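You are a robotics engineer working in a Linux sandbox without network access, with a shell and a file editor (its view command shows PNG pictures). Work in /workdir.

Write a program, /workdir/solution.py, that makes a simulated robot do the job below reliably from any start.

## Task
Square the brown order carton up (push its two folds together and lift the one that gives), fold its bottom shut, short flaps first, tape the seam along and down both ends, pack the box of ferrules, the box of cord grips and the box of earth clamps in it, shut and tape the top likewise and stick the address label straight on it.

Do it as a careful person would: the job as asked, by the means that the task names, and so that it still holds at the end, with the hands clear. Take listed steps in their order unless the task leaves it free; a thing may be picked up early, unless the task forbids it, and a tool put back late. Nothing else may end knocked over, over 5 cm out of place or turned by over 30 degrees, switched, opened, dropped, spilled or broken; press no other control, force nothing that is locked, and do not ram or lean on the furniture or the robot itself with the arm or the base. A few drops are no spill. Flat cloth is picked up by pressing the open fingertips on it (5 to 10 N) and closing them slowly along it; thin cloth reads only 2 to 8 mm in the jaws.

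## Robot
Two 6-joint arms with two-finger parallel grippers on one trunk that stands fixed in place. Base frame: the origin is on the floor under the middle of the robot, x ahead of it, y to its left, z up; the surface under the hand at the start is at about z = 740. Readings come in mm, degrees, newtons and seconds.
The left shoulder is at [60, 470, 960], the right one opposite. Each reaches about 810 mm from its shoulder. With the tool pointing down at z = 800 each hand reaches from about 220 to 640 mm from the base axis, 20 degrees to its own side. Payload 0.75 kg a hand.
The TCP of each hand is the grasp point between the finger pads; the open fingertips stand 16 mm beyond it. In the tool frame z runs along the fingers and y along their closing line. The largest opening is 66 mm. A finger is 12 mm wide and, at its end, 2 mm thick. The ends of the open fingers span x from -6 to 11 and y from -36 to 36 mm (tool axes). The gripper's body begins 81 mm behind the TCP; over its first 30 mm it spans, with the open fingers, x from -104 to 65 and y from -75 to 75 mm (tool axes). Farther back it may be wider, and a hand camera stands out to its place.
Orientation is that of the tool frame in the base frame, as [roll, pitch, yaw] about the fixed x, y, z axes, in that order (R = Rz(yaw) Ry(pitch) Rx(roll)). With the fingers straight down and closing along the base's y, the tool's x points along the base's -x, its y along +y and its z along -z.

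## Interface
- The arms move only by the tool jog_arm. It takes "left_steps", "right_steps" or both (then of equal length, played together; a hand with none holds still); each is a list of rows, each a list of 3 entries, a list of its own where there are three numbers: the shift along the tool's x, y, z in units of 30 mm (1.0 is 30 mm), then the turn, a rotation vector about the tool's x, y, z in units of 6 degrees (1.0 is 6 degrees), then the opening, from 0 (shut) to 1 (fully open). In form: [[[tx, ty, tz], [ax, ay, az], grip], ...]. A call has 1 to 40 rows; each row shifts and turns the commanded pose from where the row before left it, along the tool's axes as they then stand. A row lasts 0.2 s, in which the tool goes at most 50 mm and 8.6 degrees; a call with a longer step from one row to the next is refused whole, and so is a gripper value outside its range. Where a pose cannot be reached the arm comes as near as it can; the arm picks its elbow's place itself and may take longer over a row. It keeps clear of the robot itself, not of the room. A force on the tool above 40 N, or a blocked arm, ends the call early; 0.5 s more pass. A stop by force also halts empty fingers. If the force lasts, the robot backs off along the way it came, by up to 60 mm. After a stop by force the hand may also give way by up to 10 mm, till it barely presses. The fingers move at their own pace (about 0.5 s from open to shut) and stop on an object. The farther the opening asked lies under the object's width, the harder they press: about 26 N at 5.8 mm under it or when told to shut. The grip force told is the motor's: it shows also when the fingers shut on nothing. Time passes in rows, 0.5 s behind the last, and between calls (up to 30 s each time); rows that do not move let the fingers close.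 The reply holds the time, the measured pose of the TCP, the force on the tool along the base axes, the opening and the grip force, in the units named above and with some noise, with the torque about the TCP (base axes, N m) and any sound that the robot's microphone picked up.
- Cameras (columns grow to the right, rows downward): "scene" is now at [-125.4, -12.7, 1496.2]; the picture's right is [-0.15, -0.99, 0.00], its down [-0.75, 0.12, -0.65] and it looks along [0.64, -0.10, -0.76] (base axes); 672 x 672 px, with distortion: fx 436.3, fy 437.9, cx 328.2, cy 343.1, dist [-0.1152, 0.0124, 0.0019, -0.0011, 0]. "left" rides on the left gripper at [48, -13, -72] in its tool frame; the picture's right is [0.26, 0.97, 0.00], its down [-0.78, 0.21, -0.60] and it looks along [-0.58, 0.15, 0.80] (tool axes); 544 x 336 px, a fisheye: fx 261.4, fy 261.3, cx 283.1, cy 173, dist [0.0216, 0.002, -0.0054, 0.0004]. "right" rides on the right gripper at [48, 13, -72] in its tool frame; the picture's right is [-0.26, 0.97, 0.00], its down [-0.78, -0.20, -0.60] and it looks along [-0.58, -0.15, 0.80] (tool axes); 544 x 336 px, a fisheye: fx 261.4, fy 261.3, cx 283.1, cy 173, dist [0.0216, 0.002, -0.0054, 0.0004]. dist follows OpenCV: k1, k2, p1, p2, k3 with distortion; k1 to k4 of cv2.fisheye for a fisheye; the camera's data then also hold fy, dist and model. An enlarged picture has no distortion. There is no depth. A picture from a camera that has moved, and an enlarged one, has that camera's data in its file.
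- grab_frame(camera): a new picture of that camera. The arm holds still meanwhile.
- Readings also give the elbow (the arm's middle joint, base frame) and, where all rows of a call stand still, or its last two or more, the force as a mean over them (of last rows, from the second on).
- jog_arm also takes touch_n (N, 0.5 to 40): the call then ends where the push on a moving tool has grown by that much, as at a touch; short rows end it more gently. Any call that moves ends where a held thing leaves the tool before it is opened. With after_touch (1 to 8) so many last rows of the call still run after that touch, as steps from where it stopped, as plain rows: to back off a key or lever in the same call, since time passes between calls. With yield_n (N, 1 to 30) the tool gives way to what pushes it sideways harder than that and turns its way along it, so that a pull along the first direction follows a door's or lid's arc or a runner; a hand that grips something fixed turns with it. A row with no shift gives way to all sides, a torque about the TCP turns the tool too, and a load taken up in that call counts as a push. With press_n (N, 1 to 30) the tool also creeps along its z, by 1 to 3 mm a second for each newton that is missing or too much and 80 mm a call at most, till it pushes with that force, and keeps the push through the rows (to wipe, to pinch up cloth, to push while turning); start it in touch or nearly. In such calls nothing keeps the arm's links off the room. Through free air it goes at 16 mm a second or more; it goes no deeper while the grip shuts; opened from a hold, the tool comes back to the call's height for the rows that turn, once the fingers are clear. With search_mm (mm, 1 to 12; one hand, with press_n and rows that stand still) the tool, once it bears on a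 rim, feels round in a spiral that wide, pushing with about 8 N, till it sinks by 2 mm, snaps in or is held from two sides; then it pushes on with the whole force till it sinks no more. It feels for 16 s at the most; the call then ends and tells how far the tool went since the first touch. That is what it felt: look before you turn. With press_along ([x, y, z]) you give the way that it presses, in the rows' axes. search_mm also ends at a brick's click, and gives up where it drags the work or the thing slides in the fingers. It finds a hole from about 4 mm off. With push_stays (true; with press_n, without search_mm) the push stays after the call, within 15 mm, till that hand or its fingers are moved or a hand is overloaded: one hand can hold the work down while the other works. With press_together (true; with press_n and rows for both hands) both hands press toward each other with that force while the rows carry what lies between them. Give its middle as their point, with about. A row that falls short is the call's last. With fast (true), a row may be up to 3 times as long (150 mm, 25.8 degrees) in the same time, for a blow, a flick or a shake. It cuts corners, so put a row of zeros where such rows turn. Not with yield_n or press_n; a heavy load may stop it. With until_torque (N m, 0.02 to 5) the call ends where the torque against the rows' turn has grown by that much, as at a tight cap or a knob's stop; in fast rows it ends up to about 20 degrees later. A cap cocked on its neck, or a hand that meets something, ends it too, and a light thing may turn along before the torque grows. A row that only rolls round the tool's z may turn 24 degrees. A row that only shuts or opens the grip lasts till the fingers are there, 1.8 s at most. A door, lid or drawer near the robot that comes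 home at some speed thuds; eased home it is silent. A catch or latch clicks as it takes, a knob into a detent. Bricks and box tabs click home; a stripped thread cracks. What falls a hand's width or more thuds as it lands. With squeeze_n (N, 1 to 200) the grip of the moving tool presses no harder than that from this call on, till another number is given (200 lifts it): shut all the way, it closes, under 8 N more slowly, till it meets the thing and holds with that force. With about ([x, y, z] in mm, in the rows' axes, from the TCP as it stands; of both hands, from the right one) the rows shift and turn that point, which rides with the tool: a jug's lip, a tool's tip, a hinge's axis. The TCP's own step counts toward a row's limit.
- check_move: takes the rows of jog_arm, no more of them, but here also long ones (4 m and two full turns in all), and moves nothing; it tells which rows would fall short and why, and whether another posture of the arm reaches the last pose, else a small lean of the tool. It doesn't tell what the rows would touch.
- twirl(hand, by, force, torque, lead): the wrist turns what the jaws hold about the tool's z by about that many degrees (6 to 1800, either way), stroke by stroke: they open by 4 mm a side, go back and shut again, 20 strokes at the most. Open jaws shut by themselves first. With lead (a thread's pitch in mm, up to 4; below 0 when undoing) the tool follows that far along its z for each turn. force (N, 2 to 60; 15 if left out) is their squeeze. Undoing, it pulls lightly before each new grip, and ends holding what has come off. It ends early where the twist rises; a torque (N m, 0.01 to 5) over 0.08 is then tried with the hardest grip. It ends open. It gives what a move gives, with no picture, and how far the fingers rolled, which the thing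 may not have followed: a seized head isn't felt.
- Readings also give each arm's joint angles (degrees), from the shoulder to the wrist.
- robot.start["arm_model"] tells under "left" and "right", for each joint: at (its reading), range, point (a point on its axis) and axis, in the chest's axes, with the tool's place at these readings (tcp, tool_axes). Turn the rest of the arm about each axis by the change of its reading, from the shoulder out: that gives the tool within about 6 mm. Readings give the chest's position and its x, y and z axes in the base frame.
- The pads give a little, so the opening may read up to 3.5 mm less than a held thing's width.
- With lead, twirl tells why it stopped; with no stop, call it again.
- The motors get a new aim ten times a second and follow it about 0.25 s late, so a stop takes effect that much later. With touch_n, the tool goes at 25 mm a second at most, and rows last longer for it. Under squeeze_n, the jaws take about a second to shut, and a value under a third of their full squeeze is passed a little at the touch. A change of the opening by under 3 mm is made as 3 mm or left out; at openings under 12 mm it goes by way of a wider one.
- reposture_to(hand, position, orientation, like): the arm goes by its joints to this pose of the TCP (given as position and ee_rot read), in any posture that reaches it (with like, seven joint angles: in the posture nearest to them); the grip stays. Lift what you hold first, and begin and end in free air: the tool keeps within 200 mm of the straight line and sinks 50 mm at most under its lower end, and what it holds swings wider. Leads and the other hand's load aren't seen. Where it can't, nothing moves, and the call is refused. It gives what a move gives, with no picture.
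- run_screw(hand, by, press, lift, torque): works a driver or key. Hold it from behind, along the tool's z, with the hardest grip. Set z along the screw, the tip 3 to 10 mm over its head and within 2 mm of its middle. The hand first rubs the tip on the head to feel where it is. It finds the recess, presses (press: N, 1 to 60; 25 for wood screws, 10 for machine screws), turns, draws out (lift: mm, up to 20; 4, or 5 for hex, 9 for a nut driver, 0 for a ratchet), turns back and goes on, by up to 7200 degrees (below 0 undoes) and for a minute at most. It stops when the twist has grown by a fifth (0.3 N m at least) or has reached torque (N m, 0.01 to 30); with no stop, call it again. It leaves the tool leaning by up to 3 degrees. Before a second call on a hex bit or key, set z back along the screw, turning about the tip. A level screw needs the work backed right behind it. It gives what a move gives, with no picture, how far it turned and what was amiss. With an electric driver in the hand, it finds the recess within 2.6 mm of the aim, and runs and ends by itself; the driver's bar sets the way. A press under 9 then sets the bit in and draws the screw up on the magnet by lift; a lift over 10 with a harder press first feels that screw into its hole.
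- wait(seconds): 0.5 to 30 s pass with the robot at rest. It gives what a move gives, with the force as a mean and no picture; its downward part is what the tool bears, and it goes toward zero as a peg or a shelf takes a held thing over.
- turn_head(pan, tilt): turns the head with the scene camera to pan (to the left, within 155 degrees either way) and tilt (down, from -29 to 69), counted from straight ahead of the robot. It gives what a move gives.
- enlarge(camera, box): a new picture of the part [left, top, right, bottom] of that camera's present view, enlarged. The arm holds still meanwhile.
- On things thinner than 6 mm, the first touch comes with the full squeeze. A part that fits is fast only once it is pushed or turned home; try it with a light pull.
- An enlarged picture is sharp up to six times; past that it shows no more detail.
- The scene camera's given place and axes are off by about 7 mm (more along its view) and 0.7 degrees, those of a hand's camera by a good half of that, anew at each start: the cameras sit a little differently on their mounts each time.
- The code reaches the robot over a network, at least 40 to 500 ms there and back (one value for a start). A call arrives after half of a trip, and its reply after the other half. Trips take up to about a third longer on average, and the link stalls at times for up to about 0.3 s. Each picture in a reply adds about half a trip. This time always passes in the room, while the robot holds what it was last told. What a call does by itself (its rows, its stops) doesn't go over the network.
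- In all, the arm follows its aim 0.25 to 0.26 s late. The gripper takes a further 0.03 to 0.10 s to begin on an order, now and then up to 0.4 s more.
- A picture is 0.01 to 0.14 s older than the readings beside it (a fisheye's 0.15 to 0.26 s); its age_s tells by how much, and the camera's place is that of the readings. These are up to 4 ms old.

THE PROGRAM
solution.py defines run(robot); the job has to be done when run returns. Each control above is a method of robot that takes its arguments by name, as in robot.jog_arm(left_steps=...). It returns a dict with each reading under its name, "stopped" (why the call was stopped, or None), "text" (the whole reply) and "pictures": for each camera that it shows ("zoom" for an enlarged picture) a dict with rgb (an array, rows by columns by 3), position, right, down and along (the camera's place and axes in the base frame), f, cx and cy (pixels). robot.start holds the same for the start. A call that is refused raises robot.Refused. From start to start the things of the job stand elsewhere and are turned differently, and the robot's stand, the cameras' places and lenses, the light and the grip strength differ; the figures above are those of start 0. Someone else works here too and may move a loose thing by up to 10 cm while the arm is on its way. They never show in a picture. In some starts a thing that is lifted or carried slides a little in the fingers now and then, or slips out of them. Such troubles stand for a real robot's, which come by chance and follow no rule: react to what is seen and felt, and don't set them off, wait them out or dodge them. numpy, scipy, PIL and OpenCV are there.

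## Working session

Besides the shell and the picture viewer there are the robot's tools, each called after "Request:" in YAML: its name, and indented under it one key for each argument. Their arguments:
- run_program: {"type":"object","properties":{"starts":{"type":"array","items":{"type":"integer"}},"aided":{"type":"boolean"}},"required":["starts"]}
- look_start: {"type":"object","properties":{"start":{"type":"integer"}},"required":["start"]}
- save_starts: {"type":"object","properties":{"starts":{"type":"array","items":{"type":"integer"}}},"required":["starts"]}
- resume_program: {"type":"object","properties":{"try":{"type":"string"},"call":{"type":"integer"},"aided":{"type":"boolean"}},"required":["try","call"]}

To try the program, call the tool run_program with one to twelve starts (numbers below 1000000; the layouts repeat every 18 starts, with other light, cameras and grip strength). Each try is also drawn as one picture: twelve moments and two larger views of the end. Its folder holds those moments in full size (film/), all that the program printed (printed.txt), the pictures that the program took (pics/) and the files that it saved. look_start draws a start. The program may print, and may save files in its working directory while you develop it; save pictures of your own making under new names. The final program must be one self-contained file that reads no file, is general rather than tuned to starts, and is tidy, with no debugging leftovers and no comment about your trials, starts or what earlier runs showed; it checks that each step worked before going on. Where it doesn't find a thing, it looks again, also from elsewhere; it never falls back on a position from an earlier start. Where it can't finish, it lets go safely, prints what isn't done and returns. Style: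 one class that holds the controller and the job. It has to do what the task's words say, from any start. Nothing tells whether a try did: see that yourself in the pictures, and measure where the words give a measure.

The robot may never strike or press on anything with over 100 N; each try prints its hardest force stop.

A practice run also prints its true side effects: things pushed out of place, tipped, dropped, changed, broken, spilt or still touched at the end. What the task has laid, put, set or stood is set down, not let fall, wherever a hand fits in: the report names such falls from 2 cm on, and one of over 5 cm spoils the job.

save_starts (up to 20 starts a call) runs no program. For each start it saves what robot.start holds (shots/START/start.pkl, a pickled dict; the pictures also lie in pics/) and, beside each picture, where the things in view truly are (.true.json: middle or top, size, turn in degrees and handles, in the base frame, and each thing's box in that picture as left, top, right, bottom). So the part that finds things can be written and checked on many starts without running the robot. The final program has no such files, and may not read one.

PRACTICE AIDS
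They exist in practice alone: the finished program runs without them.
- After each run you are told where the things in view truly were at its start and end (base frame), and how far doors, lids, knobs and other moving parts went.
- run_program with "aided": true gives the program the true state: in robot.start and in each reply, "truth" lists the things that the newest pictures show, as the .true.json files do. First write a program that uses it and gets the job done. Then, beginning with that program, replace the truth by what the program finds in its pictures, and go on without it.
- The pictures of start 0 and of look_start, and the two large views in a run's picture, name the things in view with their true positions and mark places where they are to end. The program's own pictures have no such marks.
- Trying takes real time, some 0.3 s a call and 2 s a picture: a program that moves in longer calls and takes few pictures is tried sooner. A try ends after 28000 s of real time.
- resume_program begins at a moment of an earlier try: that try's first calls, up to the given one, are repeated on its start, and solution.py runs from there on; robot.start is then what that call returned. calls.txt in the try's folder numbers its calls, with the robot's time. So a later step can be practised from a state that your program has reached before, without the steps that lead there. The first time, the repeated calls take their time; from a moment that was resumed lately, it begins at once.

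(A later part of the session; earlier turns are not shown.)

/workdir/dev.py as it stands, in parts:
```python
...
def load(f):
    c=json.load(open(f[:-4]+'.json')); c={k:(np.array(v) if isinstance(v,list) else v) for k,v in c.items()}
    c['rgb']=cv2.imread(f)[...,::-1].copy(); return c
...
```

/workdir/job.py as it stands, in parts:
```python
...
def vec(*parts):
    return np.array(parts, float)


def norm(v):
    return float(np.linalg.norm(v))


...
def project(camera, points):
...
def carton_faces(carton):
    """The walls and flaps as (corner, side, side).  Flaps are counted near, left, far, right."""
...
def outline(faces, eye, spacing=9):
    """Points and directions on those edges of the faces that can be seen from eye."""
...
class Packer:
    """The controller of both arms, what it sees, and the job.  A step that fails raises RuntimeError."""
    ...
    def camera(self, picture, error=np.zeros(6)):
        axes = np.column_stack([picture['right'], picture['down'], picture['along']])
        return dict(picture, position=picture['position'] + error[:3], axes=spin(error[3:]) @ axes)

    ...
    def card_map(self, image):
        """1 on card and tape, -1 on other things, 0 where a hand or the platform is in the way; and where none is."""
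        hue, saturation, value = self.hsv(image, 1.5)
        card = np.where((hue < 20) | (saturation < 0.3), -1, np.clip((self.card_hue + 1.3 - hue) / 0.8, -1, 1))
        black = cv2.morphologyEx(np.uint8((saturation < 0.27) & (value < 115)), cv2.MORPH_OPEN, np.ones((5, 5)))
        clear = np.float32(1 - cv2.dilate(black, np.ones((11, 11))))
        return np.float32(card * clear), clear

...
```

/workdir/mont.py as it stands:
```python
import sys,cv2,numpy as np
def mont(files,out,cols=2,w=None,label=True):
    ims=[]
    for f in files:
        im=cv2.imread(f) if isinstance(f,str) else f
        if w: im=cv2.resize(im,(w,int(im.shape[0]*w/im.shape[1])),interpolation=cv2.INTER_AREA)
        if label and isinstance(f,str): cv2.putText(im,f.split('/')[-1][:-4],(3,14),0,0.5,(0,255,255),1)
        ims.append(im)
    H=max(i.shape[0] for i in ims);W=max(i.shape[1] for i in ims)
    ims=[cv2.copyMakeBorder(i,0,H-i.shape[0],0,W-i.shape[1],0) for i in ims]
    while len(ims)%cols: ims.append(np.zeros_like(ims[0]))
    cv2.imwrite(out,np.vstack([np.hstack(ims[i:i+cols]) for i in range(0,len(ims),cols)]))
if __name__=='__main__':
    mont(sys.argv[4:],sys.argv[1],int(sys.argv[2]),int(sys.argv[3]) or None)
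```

View /workdir/v/m.png

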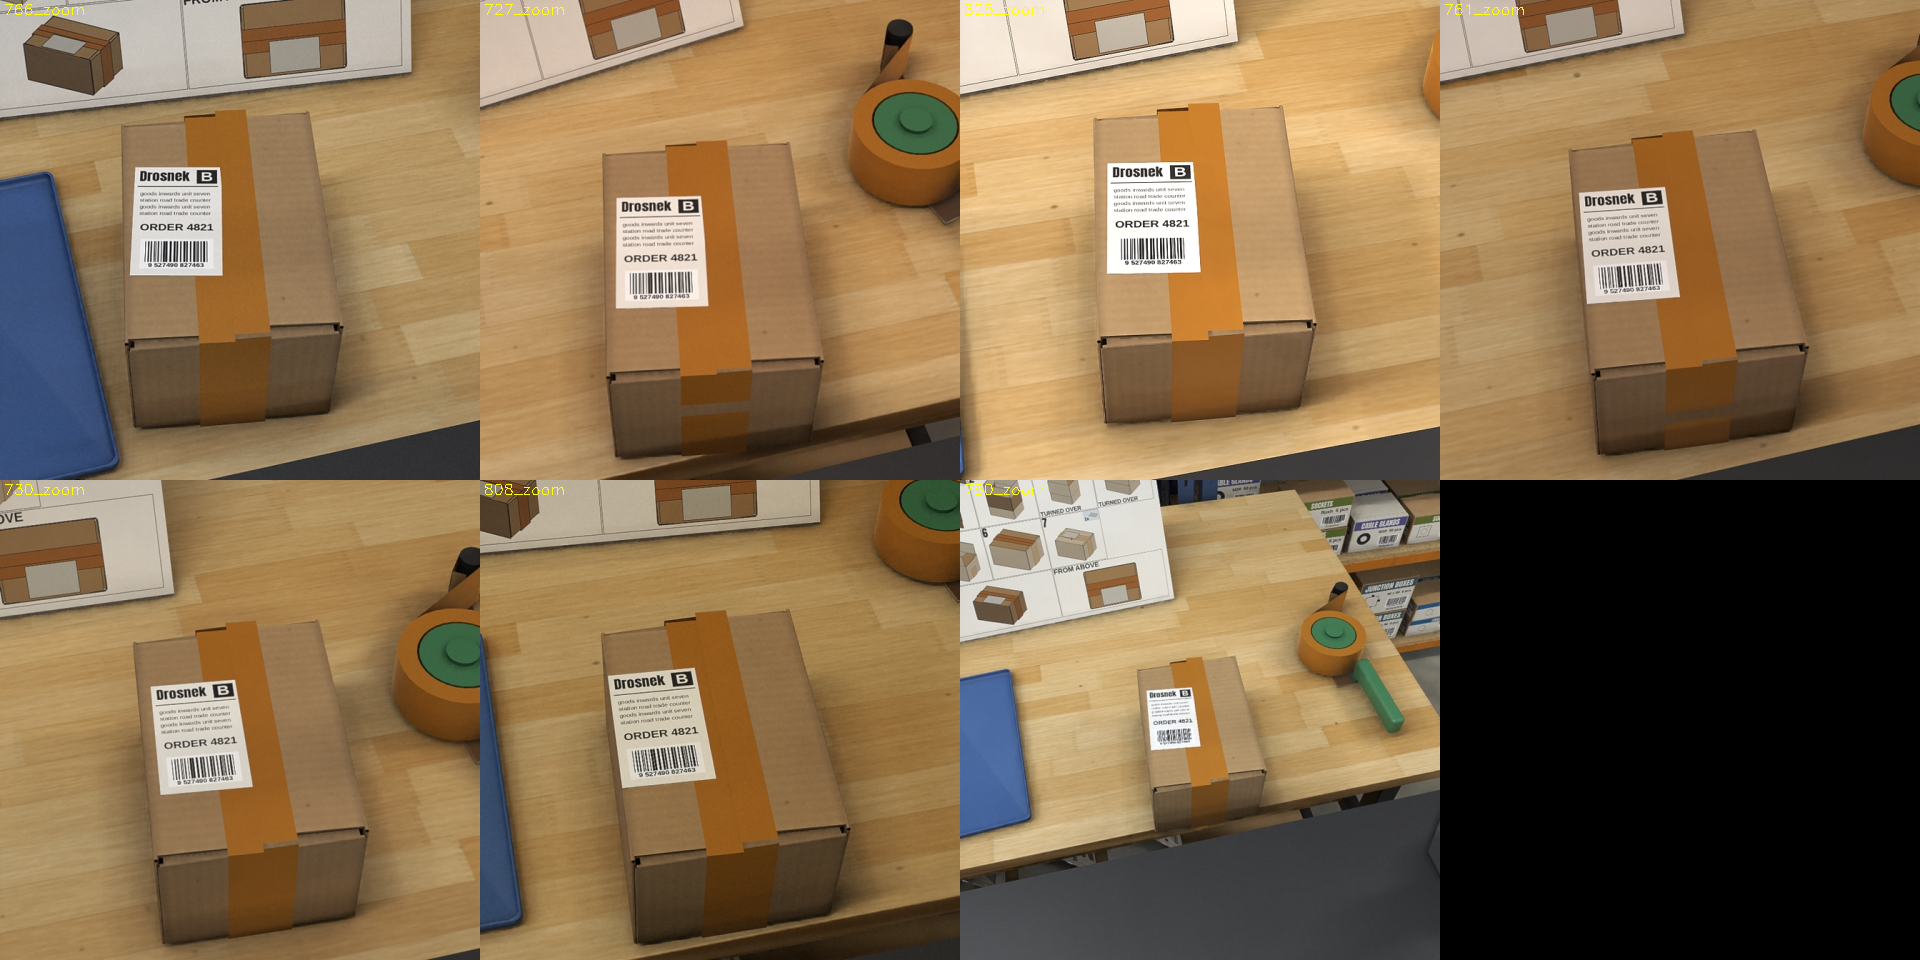

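```bash
cd /workdir; tail -14 runs/097_start8/log.txt | sed 's/  */ /g' | cut -c1-170; for s in 18 19 21 23 29 30; do tail -4 runs/097_start$s/log.txt | sed 's/  */ /g' | cut -c1-150 | grep upright; done; echo; ./lg 097_start30 "== packing the earth" 12; echo; ./lg 097_start22 "== finding" 30
```

```text
 #686 upright [ 343.2 -152. ] yaw -5.1 ang 90 [90 90 90 90] q0.15 f0.46 | err [-0.8 -1. ] -0.1 z797 tilt 90 th 87.3 bB90 bT89 fT90 lT90 rT90
FAILED #686 the carton is not to be seen as expected [('stick_label', 1736), ('locate', 913)]
 #686 L [ 302.1 469.9 1059. ] err [ 1.1 -0.1 3.6] [ 0.1 -0.4 0.2] w 65.9 0.0 q [ 0 -22 109 0 92 0]
 #686 R [ 299.6 -469.3 1057.3] err [-1.5 0.7 1.9] [0. 0.3 0.4] w 66.0 0.0 q [ 0 -22 110 0 93 0]
 #687 upright [ 344.2 -152.8] yaw -4.8 ang 92 [90 90 90 90] q0.08 f0.40 | err [ 0.2 -1.7] 0.2 z797 tilt 90 th 87.3 bB90 bT89 fT90 lT90 rT90
 #688 upright [ 343.2 -152. ] yaw -5.1 ang 90 [90 90 90 90] q0.14 f0.46 | err [-0.8 -1. ] -0.1 z797 tilt 90 th 87.3 bB90 bT89 fT90 lT90 rT90
FAILED #688 the carton is not to be seen as expected [('stick_label', 1719), ('locate', 913)]
 #688 L [ 302.1 469.9 1059. ] err [ 1.1 -0.1 3.6] [ 0.1 -0.4 0.2] w 65.9 0.0 q [ 0 -22 109 0 92 0]
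 #688 R [ 299.6 -469.3 1057.3] err [-1.5 0.7 1.9] [0. 0.3 0.4] w 66.0 0.0 q [ 0 -22 110 0 93 0]
 #689 upright [ 344.2 -152.8] yaw -4.8 ang 91 [90 90 90 90] q0.08 f0.40 | err [ 0.2 -1.7] 0.2 z797 tilt 90 th 87.3 bB90 bT89 fT90 lT90 rT90
 #690 upright [ 344. -152.8] yaw -4.7 ang 91 [90 90 90 90] q0.15 f0.46 | err [-0. -1.7] 0.3 z797 tilt 90 th 87.3 bB90 bT89 fT90 lT90 rT90
FAILED #690 the carton is not to be seen as expected [('stick_label', 1719), ('locate', 913)]
 #690 L [ 302.1 469.9 1059. ] err [ 1.1 -0.1 3.6] [ 0.1 -0.4 0.2] w 65.9 0.0 q [ 0 -22 109 0 92 0]
 #690 R [ 299.6 -469.3 1057.3] err [-1.5 0.7 1.9] [0. 0.3 0.4] w 66.0 0.0 q [ 0 -22 110 0 93 0]
 #705 upright [ 361.8 -164.6] yaw -11.2 ang 92 [90 90 90 90] q0.36 f0.71 | err [-2.4 -5.2] -1.2 z797 tilt 90 th 87.8 bB90 bT89 fT90 lT90 rT90
 #666 upright [ 353.6 -150. ] yaw -10.6 ang 91 [90 90 90 90] q0.19 f0.51 | err [ 0.4 -1.8] -0.6 z797 tilt 90 th 88.6 bB90 bT90 fT90 lT92 rT91
 #667 upright [ 353.4 -151.6] yaw -11.8 ang 92 [90 90 90 90] q0.21 f0.54 | err [ 0.2 -3.4] -1.8 z797 tilt 90 th 88.6 bB90 bT90 fT90 lT92 rT91
 #759 upright [ 360.4 -143.2] yaw -9.0 ang 92 [90 90 90 90] q0.19 f0.51 | err [-3.9 2.5] -1.0 z797 tilt 90 th 87.3 bB90 bT89 fT90 lT90 rT90
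 #760 upright [ 358.5 -142.9] yaw -8.8 ang 90 [90 90 90 90] q0.25 f0.56 | err [-5.7 2.9] -0.8 z797 tilt 90 th 87.3 bB90 bT89 fT90 lT90 rT90
 #698 upright [ 352.4 -147.5] yaw -5.9 ang 92 [90 90 90 90] q0.33 f0.68 | err [5.2 6.2] 1.1 z797 tilt 90 th 88.4 bB90 bT90 fT90 lT91 rT90
 #669 upright [ 375.5 -155.8] yaw -7.3 ang 94 [90 90 90 90] q0.39 f0.69 | err [ 1.7 -8.8] -1.3 z797 tilt 90 th 87.3 bT90 fT90 lT90 rT90
 #745 upright [ 359.6 -163.1] yaw -5.6 ang 93 [90 90 90 90] q0.21 f0.54 | err [-0.4 -2.1] -0.6 z797 tilt 90 th 87.3 bB90 bT89 fT90 lT90 rT90

== packing the earth clamps done: call 446 t=1032
 #447 upright [ 338.1 -235.1] yaw -3.8 ang 93 [0 0 0 0] q0.11 f0.43 | err [ 10.3 141.6] -0.8 th 87.2 fB90 lB90
 #448 upright [ 337. -235.5] yaw -4.0 ang 92 [0 0 0 0] q0.15 f0.47 | err [ 9.2 141.3] -1.0 th 87.2 fB90 lB90
FAILED #448 the carton is not to be seen as expected [('close_top', 1771), ('shift', 1421), ('locate', 913)]
 #448 L [ 297.9 470.9 1052.4] err [-3.1 0.9 -3. ] [-0.1 0.1 0.1] w 65.5 0.0 q [ 0 -23 111 0 92 0]
 #448 R [ 303.4 -469.1 1053. ] err [ 2.3 0.9 -2.4] [0.1 0.1 0.1] w 66.0 0.1 q [ 0 -22 110 0 92 0]
 #449 upright [ 335.2 -234.8] yaw -3.9 ang 93 [0 0 0 0] q0.14 f0.45 | err [ 7.4 141.9] -0.9 th 87.2 fB90 lB90
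 #450 upright [ 334.8 -234.7] yaw -3.8 ang 93 [0 0 0 0] q0.17 f0.49 | err [ 6.9 142. ] -0.8 th 87.2 fB90 lB90
 #454 upright [ 335.5 -235.1] yaw -3.8 ang 93 [0 0 0 0] q0.10 f0.41 | err [ 7.7 141.6] -0.8 th 87.2 bB90 fB90 lB90
 #455 upright [ 334.8 -235.1] yaw -3.8 ang 93 [0 0 0 0] q0.14 f0.45 | err [ 6.9 141.6] -0.8 th 87.2 bB90 fB90 lB90
 #459 upright [ 336. -234.7] yaw -3.6 ang 93 [0 0 0 0] q0.14 f0.45 | err [ 8.2 142. ] -0.6 th 87.2 fB90 lB90
 #460 upright [ 334.8 -234.7] yaw -3.8 ang 93 [0 0 0 0] q0.18 f0.50 | err [ 6.9 142. ] -0.8 th 87.2 fB90 lB90

== finding the things done: call 66 t=139
 #67 tube [ 514.3 -251.7] yaw 1.6 ang 2 [0 0 0 0] q0.42 f0.93 | err [-1.1 1.2] -0.4 z742 tilt 0 th 2.0 
 #69 tube [ 514.2 -251.8] yaw 1.5 ang 2 [0 0 0 0] q0.40 f0.89 | err [-1.2 1.1] -0.5 z742 tilt 0 th 2.0 
 #73 tube [ 389.1 -274.1] yaw -0.2 ang 2 [0 0 0 0] q0.33 f0.68 | err [0.1 1.8] -0.2 z742 tilt 0 th 2.0 
 #74 tube [ 388.8 -274. ] yaw -0.3 ang 2 [0 0 0 0] q0.33 f0.68 | err [-0.2 2. ] -0.3 z742 tilt 0 th 2.0 
 #76 tube [ 389.1 -273.6] yaw -0.2 ang 2 [0 0 0 0] q0.31 f0.66 | err [0.1 2.3] -0.2 z742 tilt 0 th 2.0 
 ! #95 stopped in row 4 (right hand): the arm was blocked (hand on something outside)
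FAILED #95 a hand was stopped [('square', 1050), ('push_folds', 1033), ('move', 406)]
 #95 L [412.3 -82. 740.2] err [0. 0. 0.] [0. 0. 0.] w 0.0 22.5 q [ 56 62 48 6 48 143]
 #95 R [ 404.6 -370.7 880. ] err [0. 0. 0.] [0. 0. 0.] w 66.1 0.1 q [ 7 5 118 18 53 0]
 #102 tube [ 406.4 -257.5] yaw -1.0 ang 2 [0 0 0 0] q0.26 f0.61 | err [-0.4 1.4] 0.0 z742 tilt 0 th 2.0 
 #104 tube [ 406.6 -257.6] yaw -1.1 ang 2 [0 0 0 0] q0.19 f0.53 | err [-0.2 1.3] -0.1 z742 tilt 0 th 2.0 
 #105 tube [ 407.5 -257.9] yaw -1.0 ang 2 [0 0 0 0] q0.20 f0.52 | err [0.7 1.1] 0.0 z742 tilt 0 th 2.0 
 #130 tube [ 411.7 -170.5] yaw -1.0 ang 86 [0 0 0 0] q0.00 f0.15 | err [ 3.1 61.4] 1.0 z742 tilt 0 th 2.0 
 #130 tube [ 373. -206.1] yaw -2.6 ang 61 [0 0 0 0] q0.01 f0.38 | err [-35.6 25.8] -0.6 z742 tilt 0 th 2.0 
 #130 tube [ 368.4 -213.7] yaw -11.2 ang 30 [0 0 0 0] q0.07 f0.57 | err [-40.1 18.2] -9.2 z742 tilt 0 th 2.0 
 #130 tube [ 407.5 -230.3] yaw -2.4 ang 2 [0 0 0 0] q0.23 f0.58 | err [-1.1 1.7] -0.4 z742 tilt 0 th 2.0 
FAILED #130 the carton is not square [('square', 1053)]
 #130 L [ 298.1 470.3 1053.8] err [-3. 0.3 -1.6] [-0.2 0.2 0.1] w 65.8 0.1 q [ 0 -22 111 0 92 0]
 #130 R [ 302. -469.1 1054.7] err [ 0.9 0.9 -0.7] [-0.2 0.2 0.3] w 66.1 0.1 q [ 0 -22 110 0 92 0]
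 #131 tube [ 407.5 -229.9] yaw -2.2 ang 2 [0 0 0 0] q0.23 f0.58 | err [-1.1 2. ] -0.2 z742 tilt 0 th 2.0 
 #133 tube [ 407.1 -229.5] yaw -2.4 ang 2 [0 0 0 0] q0.14 f0.47 | err [-1.4 2.4] -0.4 z742 tilt 0 th 2.0 
 #134 tube [ 408. -230.6] yaw -2.6 ang 2 [0 0 0 0] q0.16 f0.50 | err [-0.6 1.3] -0.6 z742 tilt 0 th 2.0 
 #137 tube [ 386.8 -275.4] yaw -0.2 ang 2 [0 0 0 0] q0.34 f0.68 | err [-0.2 1.6] -0.2 z742 tilt 0 th 2.0 
 #138 tube [ 387. -275.] yaw -0.2 ang 2 [0 0 0 0] q0.33 f0.67 | err [0. 2.] -0.2 z742 tilt 0 th 2.0 
 #140 tube [ 387. -275.] yaw -0.2 ang 2 [0 0 0 0] q0.33 f0.66 | err [0. 2.] -0.2 z742 tilt 0 th 2.0 
 ! #158 stopped in row 4 (right hand): the arm was blocked (hand on something outside)
FAILED #158 a hand was stopped [('square', 1050), ('push_folds', 1033), ('move', 406)]
 #158 L [412.1 -84.4 739.3] err [0. 0. 0.] [0. 0. 0.] w 0.0 21.0 q [ 56 63 48 6 48 143]
 #158 R [ 401.1 -374. 878.2] err [0. 0. 0.] [0. 0. 0.] w 66.1 0.0 q [ 7 5 119 18 53 0]
```

```bash
cd /workdir; cat > v/qstat.py <<'E'
import re,sys,glob,numpy as np
good=[];bad=[]
for f in sorted(sum([glob.glob(f'runs/{p}_start*/log.txt') for p in sys.argv[1:]],[])):
    for l in open(f):
        m=re.search(r'#(\d+) (\w+) \[(.*?)\] yaw (\S+) ang (\S+) \[(.*?)\] q(\S+) f(\S+) \| (err \[(.*?)\] (\S+))?',l)
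        if not m or not m.group(9): continue
        e=np.array(m.group(10).split(),float); n=np.linalg.norm(e); y=float(m.group(11))
        ok=(n<12 or abs(n-143)<9) and (abs((y+90)%180-90)<4 or y!=y)
        (good if ok else bad).append((float(m.group(7)),float(m.group(8)),f[5:17],m.group(1),m.group(2),n.round(),y))
g=np.array([x[:2] for x in good]); print(len(g),'q pct',np.percentile(g[:,0],[0,1,3,10,50]),'f',np.percentile(g[:,1],[0,1,3,10,50]))
print('low good'); [print(x) for x in sorted(good)[:22]]
print('bad',len(bad)); [print(x) for x in sorted(bad)[::-1][:25]]
E
python3 v/qstat.py 097 094
```

```text
1365 q pct [0.07 0.14 0.18 0.24 0.39] f [0.4  0.45 0.5  0.58 0.73]
low good
(0.07, 0.57, '094_start33/', '404', 'side', np.float64(148.0), nan)
(0.08, 0.4, '097_start8/l', '685', 'upright', np.float64(2.0), 0.2)
(0.08, 0.4, '097_start8/l', '687', 'upright', np.float64(2.0), 0.2)
(0.08, 0.4, '097_start8/l', '689', 'upright', np.float64(2.0), 0.2)
(0.1, 0.41, '097_start30/', '454', 'upright', np.float64(142.0), -0.8)
(0.11, 0.41, '094_start31/', '235', 'legs', np.float64(1.0), -0.4)
(0.11, 0.43, '097_start30/', '447', 'upright', np.float64(142.0), -0.8)
(0.12, 0.44, '097_start30/', '479', 'upright', np.float64(141.0), -1.0)
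(0.14, 0.43, '094_start31/', '236', 'legs', np.float64(1.0), -0.6)
(0.14, 0.44, '094_start31/', '224', 'legs', np.float64(2.0), -0.4)
(0.14, 0.44, '094_start31/', '226', 'legs', np.float64(2.0), -0.4)
(0.14, 0.45, '097_start30/', '449', 'upright', np.float64(142.0), -0.9)
(0.14, 0.45, '097_start30/', '455', 'upright', np.float64(142.0), -0.8)
(0.14, 0.45, '097_start30/', '459', 'upright', np.float64(142.0), -0.6)
(0.14, 0.45, '097_start30/', '478', 'upright', np.float64(142.0), -1.1)
(0.14, 0.46, '094_start31/', '229', 'legs', np.float64(2.0), -0.9)
(0.14, 0.46, '097_start8/l', '688', 'upright', np.float64(1.0), -0.1)
(0.14, 0.47, '097_start22/', '133', 'tube', np.float64(3.0), -0.4)
(0.14, 0.48, '097_start8/l', '619', 'upright', np.float64(2.0), 0.5)
(0.15, 0.45, '094_start31/', '225', 'legs', np.float64(2.0), -0.7)
(0.15, 0.45, '094_start31/', '227', 'legs', np.float64(1.0), -0.3)
(0.15, 0.46, '097_start8/l', '686', 'upright', np.float64(1.0), -0.1)
bad 67
(0.57, 0.8, '097_start23/', '498', 'upright', np.float64(153.0), 1.4)
(0.57, 0.79, '097_start23/', '496', 'upright', np.float64(153.0), 1.4)
(0.55, 0.78, '097_start23/', '529', 'upright', np.float64(152.0), 0.5)
(0.53, 0.75, '097_start23/', '489', 'upright', np.float64(153.0), 1.9)
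(0.53, 0.75, '097_start23/', '487', 'upright', np.float64(153.0), 1.8)
(0.51, 0.75, '097_start23/', '480', 'upright', np.float64(153.0), 1.9)
(0.51, 0.73, '097_start23/', '482', 'upright', np.float64(153.0), 1.9)
(0.49, 0.77, '097_start23/', '472', 'upright', np.float64(153.0), 1.8)
(0.45, 0.75, '097_start23/', '474', 'upright', np.float64(153.0), 2.2)
(0.43, 0.87, '097_start23/', '404', 'upright', np.float64(152.0), 1.2)
(0.39, 0.71, '097_start23/', '467', 'upright', np.float64(152.0), 1.7)
(0.38, 0.79, '097_start29/', '306', 'legs', np.float64(134.0), -1.6)
(0.37, 0.69, '097_start23/', '465', 'upright', np.float64(153.0), 1.9)
(0.37, 0.69, '097_start23/', '464', 'upright', np.float64(152.0), 1.5)
(0.33, 0.81, '097_start22/', '11', 'tube', np.float64(13.0), -0.6)
(0.32, 0.87, '094_start18/', '10', 'tube', np.float64(22.0), 1.0)
(0.32, 0.83, '097_start28/', '355', 'side', np.float64(157.0), nan)
(0.32, 0.82, '097_start18/', '10', 'tube', np.float64(22.0), 1.0)
(0.32, 0.74, '097_start24/', '106', 'tube', np.float64(17.0), -0.9)
(0.31, 0.82, '097_start28/', '359', 'side', np.float64(157.0), nan)
(0.31, 0.81, '097_start18/', '11', 'tube', np.float64(21.0), 1.2)
(0.31, 0.73, '097_start24/', '104', 'tube', np.float64(17.0), -0.4)
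(0.27, 0.72, '097_start21/', '11', 'tube', np.float64(19.0), -0.7)
(0.27, 0.63, '094_start29/', '370', 'side', np.float64(133.0), nan)
(0.26, 0.71, '097_start21/', '69', 'tube', np.float64(19.0), -0.7)
```

```bash
cd /workdir; ls runs/097_start22/fit* | head -20 | tr '\n' ' '; python3 mont.py v/m.png 4 480 runs/097_start22/fit0104.jpg runs/097_start22/fit0133.jpg runs/097_start30/fit0447.jpg runs/097_start8/fit0687.jpg; tail -3 runs/097_start22/calls.txt | cut -c1-200; ls runs/097_start22/pics | head -12
```

```text
runs/097_start22/fit0010.jpg runs/097_start22/fit0011.jpg runs/097_start22/fit0065.jpg runs/097_start22/fit0067.jpg runs/097_start22/fit0069.jpg runs/097_start22/fit0073.jpg runs/097_start22/fit0074.jpg runs/097_start22/fit0076.jpg runs/097_start22/fit0102.jpg runs/097_start22/fit0104.jpg runs/097_start22/fit0105.jpg runs/097_start22/fit0130.jpg runs/097_start22/fit0131.jpg runs/097_start22/fit0133.jpg runs/097_start22/fit0134.jpg runs/097_start22/fit0137.jpg runs/097_start22/fit0138.jpg runs/097_start22/fit0140.jpg 162 363.6 s jog_arm
163 364.7 s reposture_to
164 366.8 s jog_arm
000_left.json
000_left.png
000_right.json
000_right.png
000_scene.json
000_scene.png
006_scene.json
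006_scene.png
007_zoom.json
007_zoom.png
008_zoom.json
008_zoom.png
```

View /workdir/v/m.png

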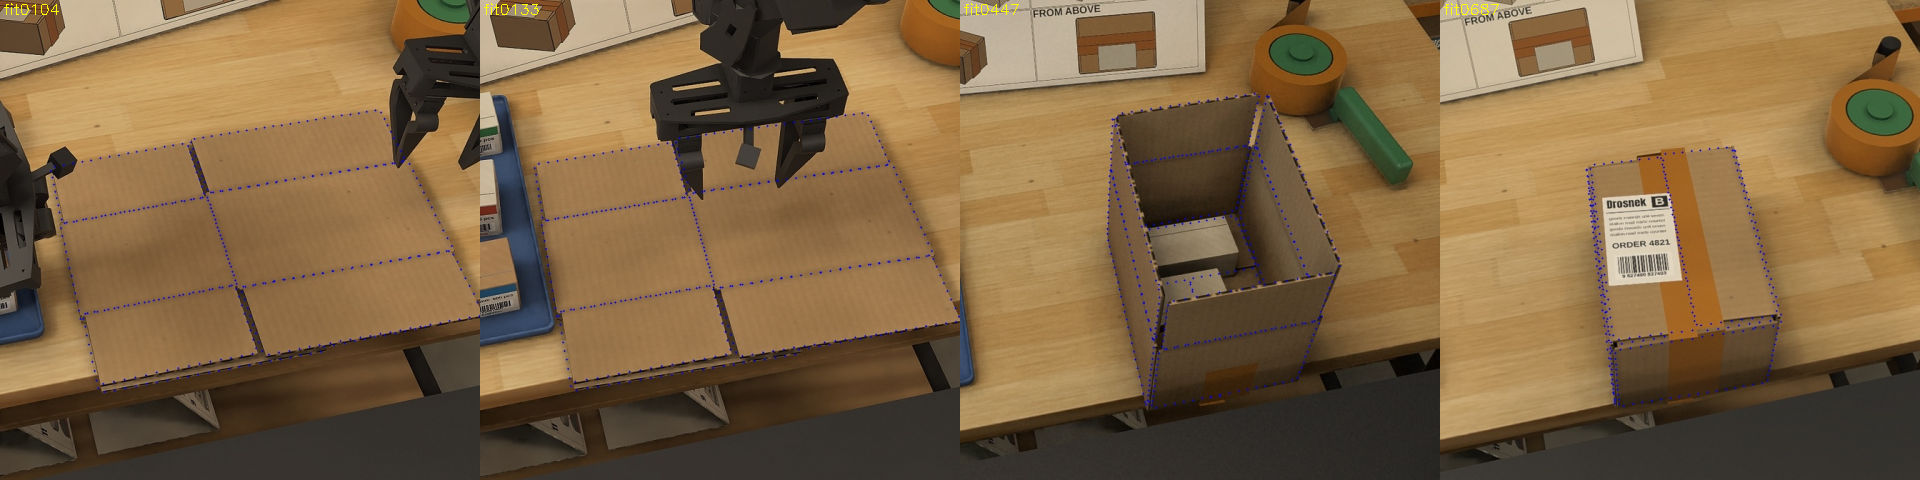

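```bash
cd /workdir; cat > v/qstat.py <<'E'
import re,sys,glob,numpy as np
good=[];bad=[]
for f in sorted(sum([glob.glob(f'runs/{p}_start*/log.txt') for p in sys.argv[1:]],[])):
    for l in open(f):
        m=re.search(r'#(\d+) (\w+) \[(.*?)\] yaw (\S+) ang (\S+) \[(.*?)\] q(\S+) f(\S+) \| (err \[(.*?)\] (\S+))?',l)
        if not m or not m.group(9): continue
        e=np.array(m.group(10).split(),float); n=np.linalg.norm(e); y=float(m.group(11))
        ok=(n<25 or abs(n-143)<18) and (abs((y+90)%180-90)<5 or y!=y)
        q,fl=float(m.group(7)),float(m.group(8)); sh=q/max(np.clip((fl-.3)/.45,0,1),.05)
        (good if ok else bad).append((round(float(sh),2),q,fl,f[5:16],m.group(1),m.group(2),m.group(5),int(n),y))
g=np.array([x[:3] for x in good]); print(len(g),'share pct',np.percentile(g[:,0],[0,1,3,10,50]))
print('low good'); [print(x) for x in sorted(good)[:14]]
print('bad',len(bad)); [print(x) for x in sorted(bad)[::-1][:25]]
E
python3 v/qstat.py 09? 08?
```

```text
1873 share pct [0.     0.1972 0.2316 0.33   0.45  ]
low good
(0.0, 0.0, 0.06, '094_start22', '18', 'tube', '2', 12, -0.6)
(0.0, 0.0, 0.06, '094_start22', '19', 'tube', '2', 12, -0.6)
(0.0, 0.0, 0.06, '094_start22', '26', 'tube', '2', 12, -0.7)
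(0.0, 0.0, 0.06, '094_start22', '27', 'tube', '2', 12, -0.7)
(0.0, 0.0, 0.23, '097_start21', '10', 'tube', '2', 18, -0.5)
(0.0, 0.0, 0.23, '097_start22', '10', 'tube', '2', 12, -0.7)
(0.0, 0.0, 0.26, '097_start21', '68', 'tube', '2', 18, -0.5)
(0.0, 0.0, 0.28, '094_start21', '26', 'tube', '2', 18, -0.5)
(0.0, 0.0, 0.28, '094_start21', '27', 'tube', '2', 18, -0.5)
(0.08, 0.04, 0.52, '097_start28', '335', 'side', '92', 157, nan)
(0.12, 0.07, 0.57, '094_start33', '404', 'side', '87', 147, nan)
(0.14, 0.05, 0.46, '092_start12', '197', 'legs', '90', 9, -1.1)
(0.16, 0.08, 0.52, '097_start8/', '101', 'tube', '71', 18, 1.3)
(0.18, 0.18, 0.93, '092_start3/', '69', 'tube', '2', 1, -0.6)
bad 37
(0.33, 0.17, 0.53, '094_start19', '172', 'legs', '94', 11, -5.4)
(0.3, 0.02, 0.33, '097_start8/', '318', 'legs', '90', 91, 88.8)
(0.24, 0.11, 0.51, '092_start7/', '140', 'legs', '88', 42, -0.4)
(0.2, 0.01, 0.32, '097_start8/', '239', 'legs', '86', 113, -86.2)
(0.2, 0.01, 0.32, '097_start8/', '101', 'tube', '2', 58, 2.4)
(0.16, 0.05, 0.44, '094_start26', '329', 'legs', '97', 86, 83.9)
(0.14, 0.08, 0.55, '092_start16', '114', 'legs', '96', 15, -13.2)
(0.14, 0.06, 0.49, '094_start33', '385', 'legs', '86', 84, 88.8)
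(0.12, 0.07, 0.57, '097_start22', '130', 'tube', '30', 44, -9.2)
(0.11, 0.03, 0.42, '092_start0/', '114', 'tube', '90', 37, -0.1)
(0.1, 0.02, 0.39, '097_start21', '307', 'legs', '89', 17, -14.9)
(0.08, 0.03, 0.46, '092_start0/', '361', 'legs', '90', 27, 8.4)
(0.07, 0.04, 0.56, '092_start16', '116', 'tube', '89', 98, -11.3)
(0.07, 0.02, 0.42, '097_start24', '380', 'upright', '93', 140, 17.1)
(0.07, 0.02, 0.42, '092_start4/', '113', 'tube', '91', 88, 14.7)
(0.07, 0.01, 0.36, '092_start7/', '114', 'tube', '94', 60, 10.1)
(0.06, 0.01, 0.38, '097_start28', '335', 'legs', '90', 182, 6.6)
(0.06, 0.01, 0.38, '097_start22', '130', 'tube', '61', 43, -0.6)
(0.05, 0.03, 0.55, '092_start16', '114', 'tube', '88', 86, -11.7)
(0.05, 0.01, 0.39, '092_start16', '113', 'tube', '92', 12, 27.6)
(0.04, 0.01, 0.4, '092_start16', '113', 'legs', '93', 16, -7.1)
(0.04, 0.01, 0.4, '092_start0/', '361', 'legs', '89', 33, 10.8)
(0.0, 0.0, 0.4, '097_start8/', '576', 'upright', '99', 26, -144.1)
(0.0, 0.0, 0.32, '094_start33', '384', 'legs', '88', 86, 80.3)
(0.0, 0.0, 0.3, '097_start8/', '239', 'legs', '91', 112, -141.7)
```

```bash
cd /workdir; cat > v/replay.py <<'E'
import sys,re,glob,json,pickle,numpy as np,cv2
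sys.path.insert(0,'/workdir')
import job
from job import *
def state(run,call):
    """latest checkpoint of a run at or before a call (or the first one)"""
    ts=[(int(a),float(b)) for a,b in re.findall(r'done: call (\d+) t=(\d+)',open(f'/workdir/runs/{run}/log.txt').read())]
    c,t=([x for x in ts if x[0]<=call] or ts[:1])[-1]
    for f in glob.glob('/workdir/ck/*.pkl'):
        if abs(float(f[12:].split('_')[0])-t)<0.6:
            d=pickle.load(open(f,'rb'))
            if d['calls']==c: break
    else: raise KeyError
    p=Packer.__new__(Packer); p.__dict__.update(d); return p
def view(run,call,p):
    calls=[l.split() for l in open(f'/workdir/runs/{run}/calls.txt') if l[0].isdigit()]
    en=[int(c[0]) for c in calls if c[3]=='enlarge']; z=sorted(glob.glob(f'/workdir/runs/{run}/pics/*_zoom.png'),key=lambda f:int(f.split('/')[-1].split('_')[0]))
    k=max(i for i,c in enumerate(en) if c<=call); assert len(z)==len(en),(len(z),len(en))
    j=json.load(open(z[k][:-3]+'json')); pic={a:(np.array(b) if isinstance(b,list) else b) for a,b in j.items()}
    pic['rgb']=cv2.imread(z[k])[...,::-1]
    v=p.camera(pic,p.scene_error); v['rgb']=(v['rgb']*p.tint).astype(np.float32); return v
def logged(run,call):
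    for l in open(f'/workdir/runs/{run}/log.txt'):
        m=re.search(r'#(\d+) (\w+) \[(.*?)\] yaw (\S+) ang (\S+) \[(.*?)\] q(\S+) f(\S+)',l)
        if m and int(m.group(1))==call:
            yield dict(lie=m.group(2),centre=vec(*map(float,m.group(3).split()),0),yaw=float(m.group(4)),angle=float(m.group(5)),flaps=[float(x) for x in m.group(6).split()])
if __name__=='__main__':
    ims=[]
    for run,call in (('097_start22',133),('097_start30',447),('097_start8',687),('097_start28',335)):
        p=state(run,call); v=view(run,call,p); card,clear=p.card_map(v['rgb']); print(p.card_hue,p.near)
        a=np.clip(v['rgb'][...,::-1],0,255).astype(np.uint8); b=cv2.cvtColor(np.uint8(127+127*card),cv2.COLOR_GRAY2BGR)
        for k in logged(run,call):
            for u in project(v,outline(carton_faces(k),v['position'])[0]): cv2.circle(b,tuple(int(x) for x in np.round(u)),1,(0,0,255),-1)
            break
        ims.append(np.vstack([cv2.resize(x,(420,420)) for x in (a,b)]))
    cv2.imwrite('/workdir/v/m.png',np.hstack(ims))
E
python3 v/replay.py
```

```text
31.949817657470703 286.0
32.121826171875 252.0
33.54011535644531 244.0
32.13102722167969 222.0
```

View /workdir/v/m.png

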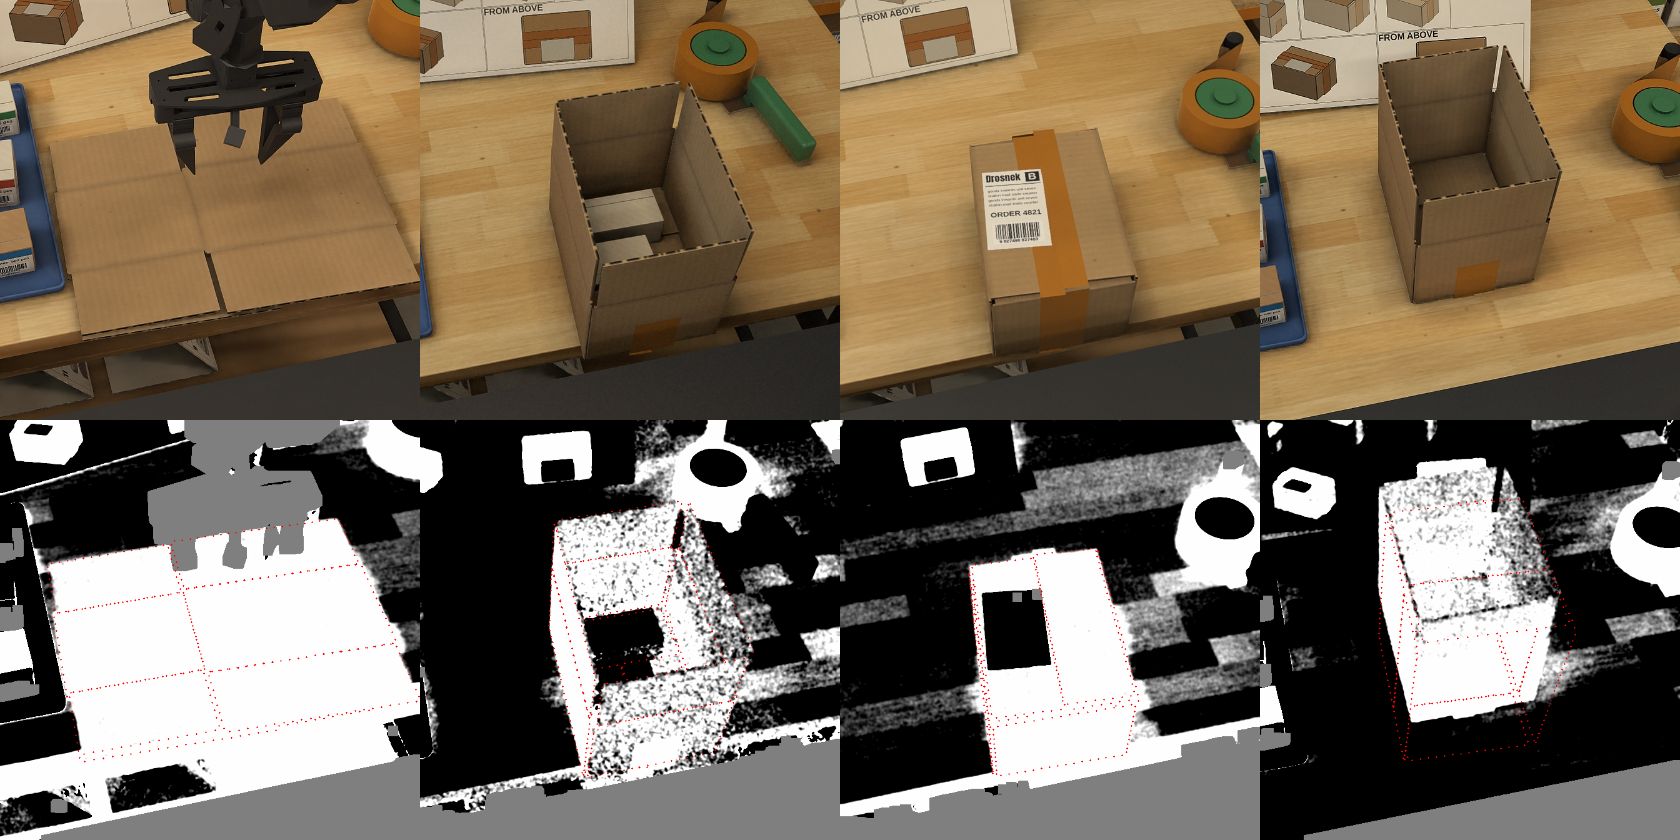

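```bash
cd /workdir; ./lg 097_start28 "== taping the other end of its bottom" 28 190; ls runs/097_start28/fit03[0-7]*
```

```text
== taping the other end of its bottom done: call 318 t=748
 #319 legs [ 360.9 -150.4] yaw -10.9 ang 88 [90 90 90 90] q0.43 f0.81 | err [ 25. 140.] -0.9 th 88.0 bB90 fB90 lB95 rB95
 #323 legs [ 360.5 -150.4] yaw -10.9 ang 88 [90 90 90 90] q0.41 f0.80 | err [ 24.6 140. ] -0.9 th 88.0 bB90 fB90 lB95 rB95
 #335 side [ 401.9 -214.9] yaw -4.2 ang 92 [0 0 0 0] q0.04 f0.52 | err [-30.1 154.1] nan th 87.9 fB90
 #335 legs [ 385.4 -190.9] yaw 4.6 ang 90 [90 90 90 90] q0.01 f0.38 | err [-41.5 178. ] 6.6 th 87.9 fB90
 #336 side [ 450.1 -222.5] yaw -2.8 ang 88 [0 0 0 0] q0.27 f0.74 | err [ 18.1 146.5] nan th 87.9 fB90
 #336 legs [ 428.6 -225.4] yaw -2.1 ang 92 [90 90 90 90] q0.33 f0.75 | err [ 1.7 143.5] -0.1 th 87.9 fB90
FAILED #336 the carton is not upright [('turn_over', 1493)]
 #336 L [ 301.1 468.2 1053.1] err [ 0. -1.8 -2.3] [-0.2 0.1 0. ] w 65.9 0.0 q [ 0 -22 110 0 92 0]
 #336 R [ 302.4 -471.2 1055.7] err [ 1.3 -1.2 0.3] [-0.3 0. -0.1] w 65.5 0.0 q [ 0 -22 110 0 92 0]
 #337 legs [ 434. -227.2] yaw -1.6 ang 91 [90 90 90 90] q0.29 f0.68 | err [ 7.1 141.6] 0.4 th 87.9 fB90
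 #341 legs [ 431.6 -226.5] yaw -1.9 ang 94 [90 90 90 90] q0.32 f0.72 | err [ 4.7 142.4] 0.1 th 87.9 bB90 fB90 lB91
 #355 side [ 366.5 -227.9] yaw -0.2 ang 88 [0 0 0 0] q0.32 f0.83 | err [ 67.5 142.1] nan z844 tilt 92 th 87.9 bB90 fB90 lB91 rB92
 #359 side [ 366.5 -227.9] yaw -0.6 ang 88 [0 0 0 0] q0.31 f0.82 | err [ 67.5 142.1] nan z844 tilt 92 th 87.9 bB90 fB90 lB91 rB92
 #371 upright [ 330.1 -227.5] yaw 2.9 ang 88 [0 0 0 0] q0.33 f0.84 | err [ -8.2 142.3] -0.1 th 87.9 bB90 fB90 lB91 rB92
== turning it over done: call 372 t=886
 #373 upright [ 330.1 -227.5] yaw 2.9 ang 88 [0 0 0 0] q0.33 f0.84 | err [ -8.2 142.3] -0.1 th 87.9 bB90 fB90 lB91 rB92
 #374 ferrules q0.93 [359. 41.4] (array([ 0. , -0.6]), 0)
 #375 ferrules q0.93 [359. 41.9] (array([ 0. , -0.1]), 0)
 #376 take_box:1563 R [358.2 27.6 828.3] m[-1.4 2.8 0.2] w66 F[-5 -6 2]
 #377 ferrules q0.66 [359. 41.4] (array([ 0. , -0.6]), 0)
 #378 take_box:1563 R [360.8 24.1 826.1] m[ 1.1 -0.7 -1.9] w66 F[ 6 8 -4]
 #379 take_box:1563 R [361. 24.4 829.5] m[ 1.4 -0.4 1.5] w66 F[ 6 7 -4]
 #380 take_box:1563 R [359.6 23.8 826.8] m[-0.1 -1. -1.3] w66 F[-2 -2 2]
 #381 take_box:1565 R [357.9 47.5 791.3] m[-0.8 -1.4 -0.2] w66 F[-4 -7 3]
 #382 take_box:1567 R [358.5 61.8 770.9] m[ 0.2 -1.7 0.9] w66 F[-5 -7 3]
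 #383 take_box:1568 R [359.5 62.7 771.4] m[ 1.3 -0.7 1.4] w49 F[-4 -6 3]
 #384 take_box:1577 R [357.8 61.3 838.6] m[-0.5 -2.1 -1.4] w48 F[ 2 4 -5]
runs/097_start28/fit0306.jpg
runs/097_start28/fit0307.jpg
runs/097_start28/fit0317.jpg
runs/097_start28/fit0319.jpg
runs/097_start28/fit0323.jpg
runs/097_start28/fit0335.jpg
runs/097_start28/fit0336.jpg
runs/097_start28/fit0337.jpg
runs/097_start28/fit0341.jpg
runs/097_start28/fit0355.jpg
runs/097_start28/fit0359.jpg
runs/097_start28/fit0371.jpg
runs/097_start28/fit0373.jpg
```

```bash
cd /workdir; sed -n 1033p job.py; ./lg 097_start24 "== packing the ferrules" 50 150 | grep -v take_box; echo; ./lg 097_start31 "== folding its bottom" 16 150
```

```text
            self.move(5, rest=2, left=(*stop(2.5, floor - 2, left_lean), brace * toward - 3 * Z),
== packing the ferrules done: call 379 t=855
 #380 upright [ 324.2 -191.6] yaw -14.9 ang 93 [0 0 0 0] q0.02 f0.42 | err [ 79.7 116.1] 17.1 th 87.8 fB90 lB92
 #381 upright [ 325.5 -187.7] yaw -31.9 ang 93 [0 0 0 0] q0.46 f0.78 | err [ 80.9 120. ] 0.1 th 87.8 fB90 lB92
 #382 cord grips q0.90 [437.2 94.5] (array([ 5.2, -3.5]), 0)
 #383 cord grips q0.90 [437.2 94.5] (array([ 5.2, -3.5]), 0)
 #385 cord grips q0.67 [437.2 94.5] (array([ 5.2, -3.5]), 0)
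 #392 put_in:1588 R [ 346.8 -184.3 983.4] m[-0.7 -0. -1.6] w53 F[5 5 0]
 #393 put_in:1595 R [ 348.7 -182.7 923. ] m[-0.3 -1. -2. ] w53 F[-1 -1 0]
 #394 put_in:1595 R [ 355.7 -174.5 869.4] m[-1.2 -1.5 -0.6] w53 F[-4 -3 0]
 #395 put_in:1595 R [ 356. -175.1 836.7] m[-1.7 -1.5 -1.3] w53 F[1 2 2]
 #396 put_in:1595 R [ 357.3 -174.8 805.4] m[-1.3 -0.7 -0.6] w53 F[1 1 3]
 #397 put_in:1595 R [ 327.2 -156. 805.2] m[ 3.4 -3.5 1.2] w53 F[ 5 4 -3]
 #398 put_in:1595 R [ 327.5 -157.7 803.1] m[-2.2 -1.6 -0.9] w53 F[-4 -4 0]
 #399 put_in:1595 R [ 328.5 -157. 782.8] m[-1.3 -0.9 -0.2] w53 F[2 1 1]
 #400 put_in:1599 R [ 328.6 -157.9 781.8] m[-1.2 -1.7 -1.2] w62 F[2 1 1]
 #401 put_in:1602 R [ 322.6 -170.3 983.7] m[-1.7 -0.4 -1.3] w62 F[ 1 1 -3]
 in right 53.4 (array([-19.7, 6.2, 28. ]), 61.0, 4)
== packing the cord grips done: call 404 t=902
 #405 upright [ 302.9 -180.8] yaw -37.2 ang 92 [0 0 0 0] q0.36 f0.69 | err [ 90.4 113.9] -1.2 th 87.8 fB90 lB90
 #406 upright [ 302.9 -180.8] yaw -37.2 ang 92 [0 0 0 0] q0.35 f0.68 | err [ 90.4 113.9] -1.2 th 87.8 fB90 lB90
FAILED #406 the left hand cannot reach [365. -98. 855.] [('shift', 1425), ('carry', 1407), ('approach', 517), ('travel', 496)]
 #406 L [ 298. 469.2 1055.4] err [-3.1 -0.8 0. ] [-0.2 0.4 -0. ] w 65.4 0.0 q [ 0 -22 110 0 92 0]
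 #406 R [ 299.8 -470.5 1057.3] err [-1.3 -0.5 1.9] [-0.1 -0.2 0. ] w 66.0 0.1 q [ 0 -22 110 0 92 0]
 #407 upright [ 302.5 -180.8] yaw -37.0 ang 92 [0 0 0 0] q0.36 f0.69 | err [ 90. 113.9] -1.0 th 87.8 fB90 lB90
 #408 upright [ 302.5 -180.8] yaw -37.0 ang 92 [0 0 0 0] q0.35 f0.69 | err [ 90. 113.9] -1.0 th 87.8 fB90 lB90
FAILED #408 the left hand cannot reach [365. -98. 855.] [('shift', 1425), ('carry', 1407), ('approach', 517), ('travel', 496)]
 #408 L [ 298. 469.2 1055.4] err [-3.1 -0.8 0. ] [-0.2 0.4 -0. ] w 65.4 0.0 q [ 0 -22 110 0 92 0]
 #408 R [ 299.8 -470.5 1057.3] err [-1.3 -0.5 1.9] [-0.1 -0.2 0. ] w 66.0 0.1 q [ 0 -22 110 0 92 0]
 #409 upright [ 302.9 -180.8] yaw -37.2 ang 92 [0 0 0 0] q0.34 f0.69 | err [ 90.4 113.9] -1.2 th 87.8 fB90 lB90
 #410 upright [ 302.9 -180.4] yaw -37.0 ang 92 [0 0 0 0] q0.36 f0.69 | err [ 90.4 114.2] -1.0 th 87.8 fB90 lB90
FAILED #410 the left hand cannot reach [365. -98. 855.] [('shift', 1425), ('carry', 1407), ('approach', 517), ('travel', 496)]
 #410 L [ 298. 469.2 1055.4] err [-3.1 -0.8 0. ] [-0.2 0.4 -0. ] w 65.4 0.0 q [ 0 -22 110 0 92 0]
 #410 R [ 299.8 -470.5 1057.3] err [-1.3 -0.5 1.9] [-0.1 -0.2 0. ] w 66.0 0.1 q [ 0 -22 110 0 92 0]

== folding its bottom done: call 175 t=371
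 #176 legs [ 365.6 -218.9] yaw -12.3 ang 88 [90 50 90 50] q0.36 f0.62 | err [-1.1 -2.2] -0.3 th 87.2 bB51 fB51 lB93 rB93
 tape False
 #177 legs [ 365.6 -218.9] yaw -12.3 ang 88 [90 50 90 50] q0.36 f0.62 | err [-1.1 -2.2] -0.3 th 87.2 bB51 fB51 lB93 rB93
 #187 hold [-36. -17. -10.5] 41.3 w 21.7 0.7450234032833484 true tip [-35.2 -15.8 -11.9] lean 41.0 roller err [ 0.3 -0.4 0.5]
 #188 legs [ 365.6 -218.9] yaw -12.3 ang 88 [90 50 90 50] q0.35 f0.62 | err [-1.1 -2.2] -0.3 th 87.2 bB51 fB51 lB93 rB93
FAILED #188 the left hand cannot reach [ 398. -256. 996.] [('tape', 1374), ('hold_flaps', 1206), ('travel', 496)]
 #188 L [ 299.1 471.5 1054.9] err [-2. 1.5 -0.5] [ 0.1 0.4 -0.1] w 66.0 0.0 q [ 0 -22 110 0 92 0]
 #188 R [ 422.1 -397. 1090.5] err [ 1.3 -1.8 3.8] [ 0.4 -0.6 -0.1] w 21.7 32.9 q [-12 -18 115 48 64 97]
 #196 legs [ 365.6 -218.9] yaw -12.3 ang 88 [90 50 90 50] q0.35 f0.62 | err [-1.1 -2.2] -0.3 th 87.2 bB51 fB51 lB93 rB93
 tape False
 #197 legs [ 365.6 -218.9] yaw -12.3 ang 87 [90 50 90 50] q0.37 f0.63 | err [-1.1 -2.2] -0.3 th 87.2 bB51 fB51 lB93 rB93
 #208 hold [-44.5 -17. -6. ] 43.5 w 21.7 0.7505310297210046 true tip [-43.3 -15. -6.9] lean 44.5 roller err [0.6 3.8 1. ]
 #209 legs [ 366. -218.9] yaw -12.3 ang 88 [90 50 90 50] q0.36 f0.63 | err [-0.7 -2.2] -0.3 th 87.2 bB51 fB51 lB93 rB93
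FAILED #209 the left hand cannot reach [ 399. -256. 996.] [('tape', 1374), ('hold_flaps', 1206), ('travel', 496)]
 #209 L [ 298.4 472. 1055.7] err [-2.7 2. 0.3] [0.1 0.3 0. ] w 66.0 0.1 q [ 0 -22 110 0 92 0]
```

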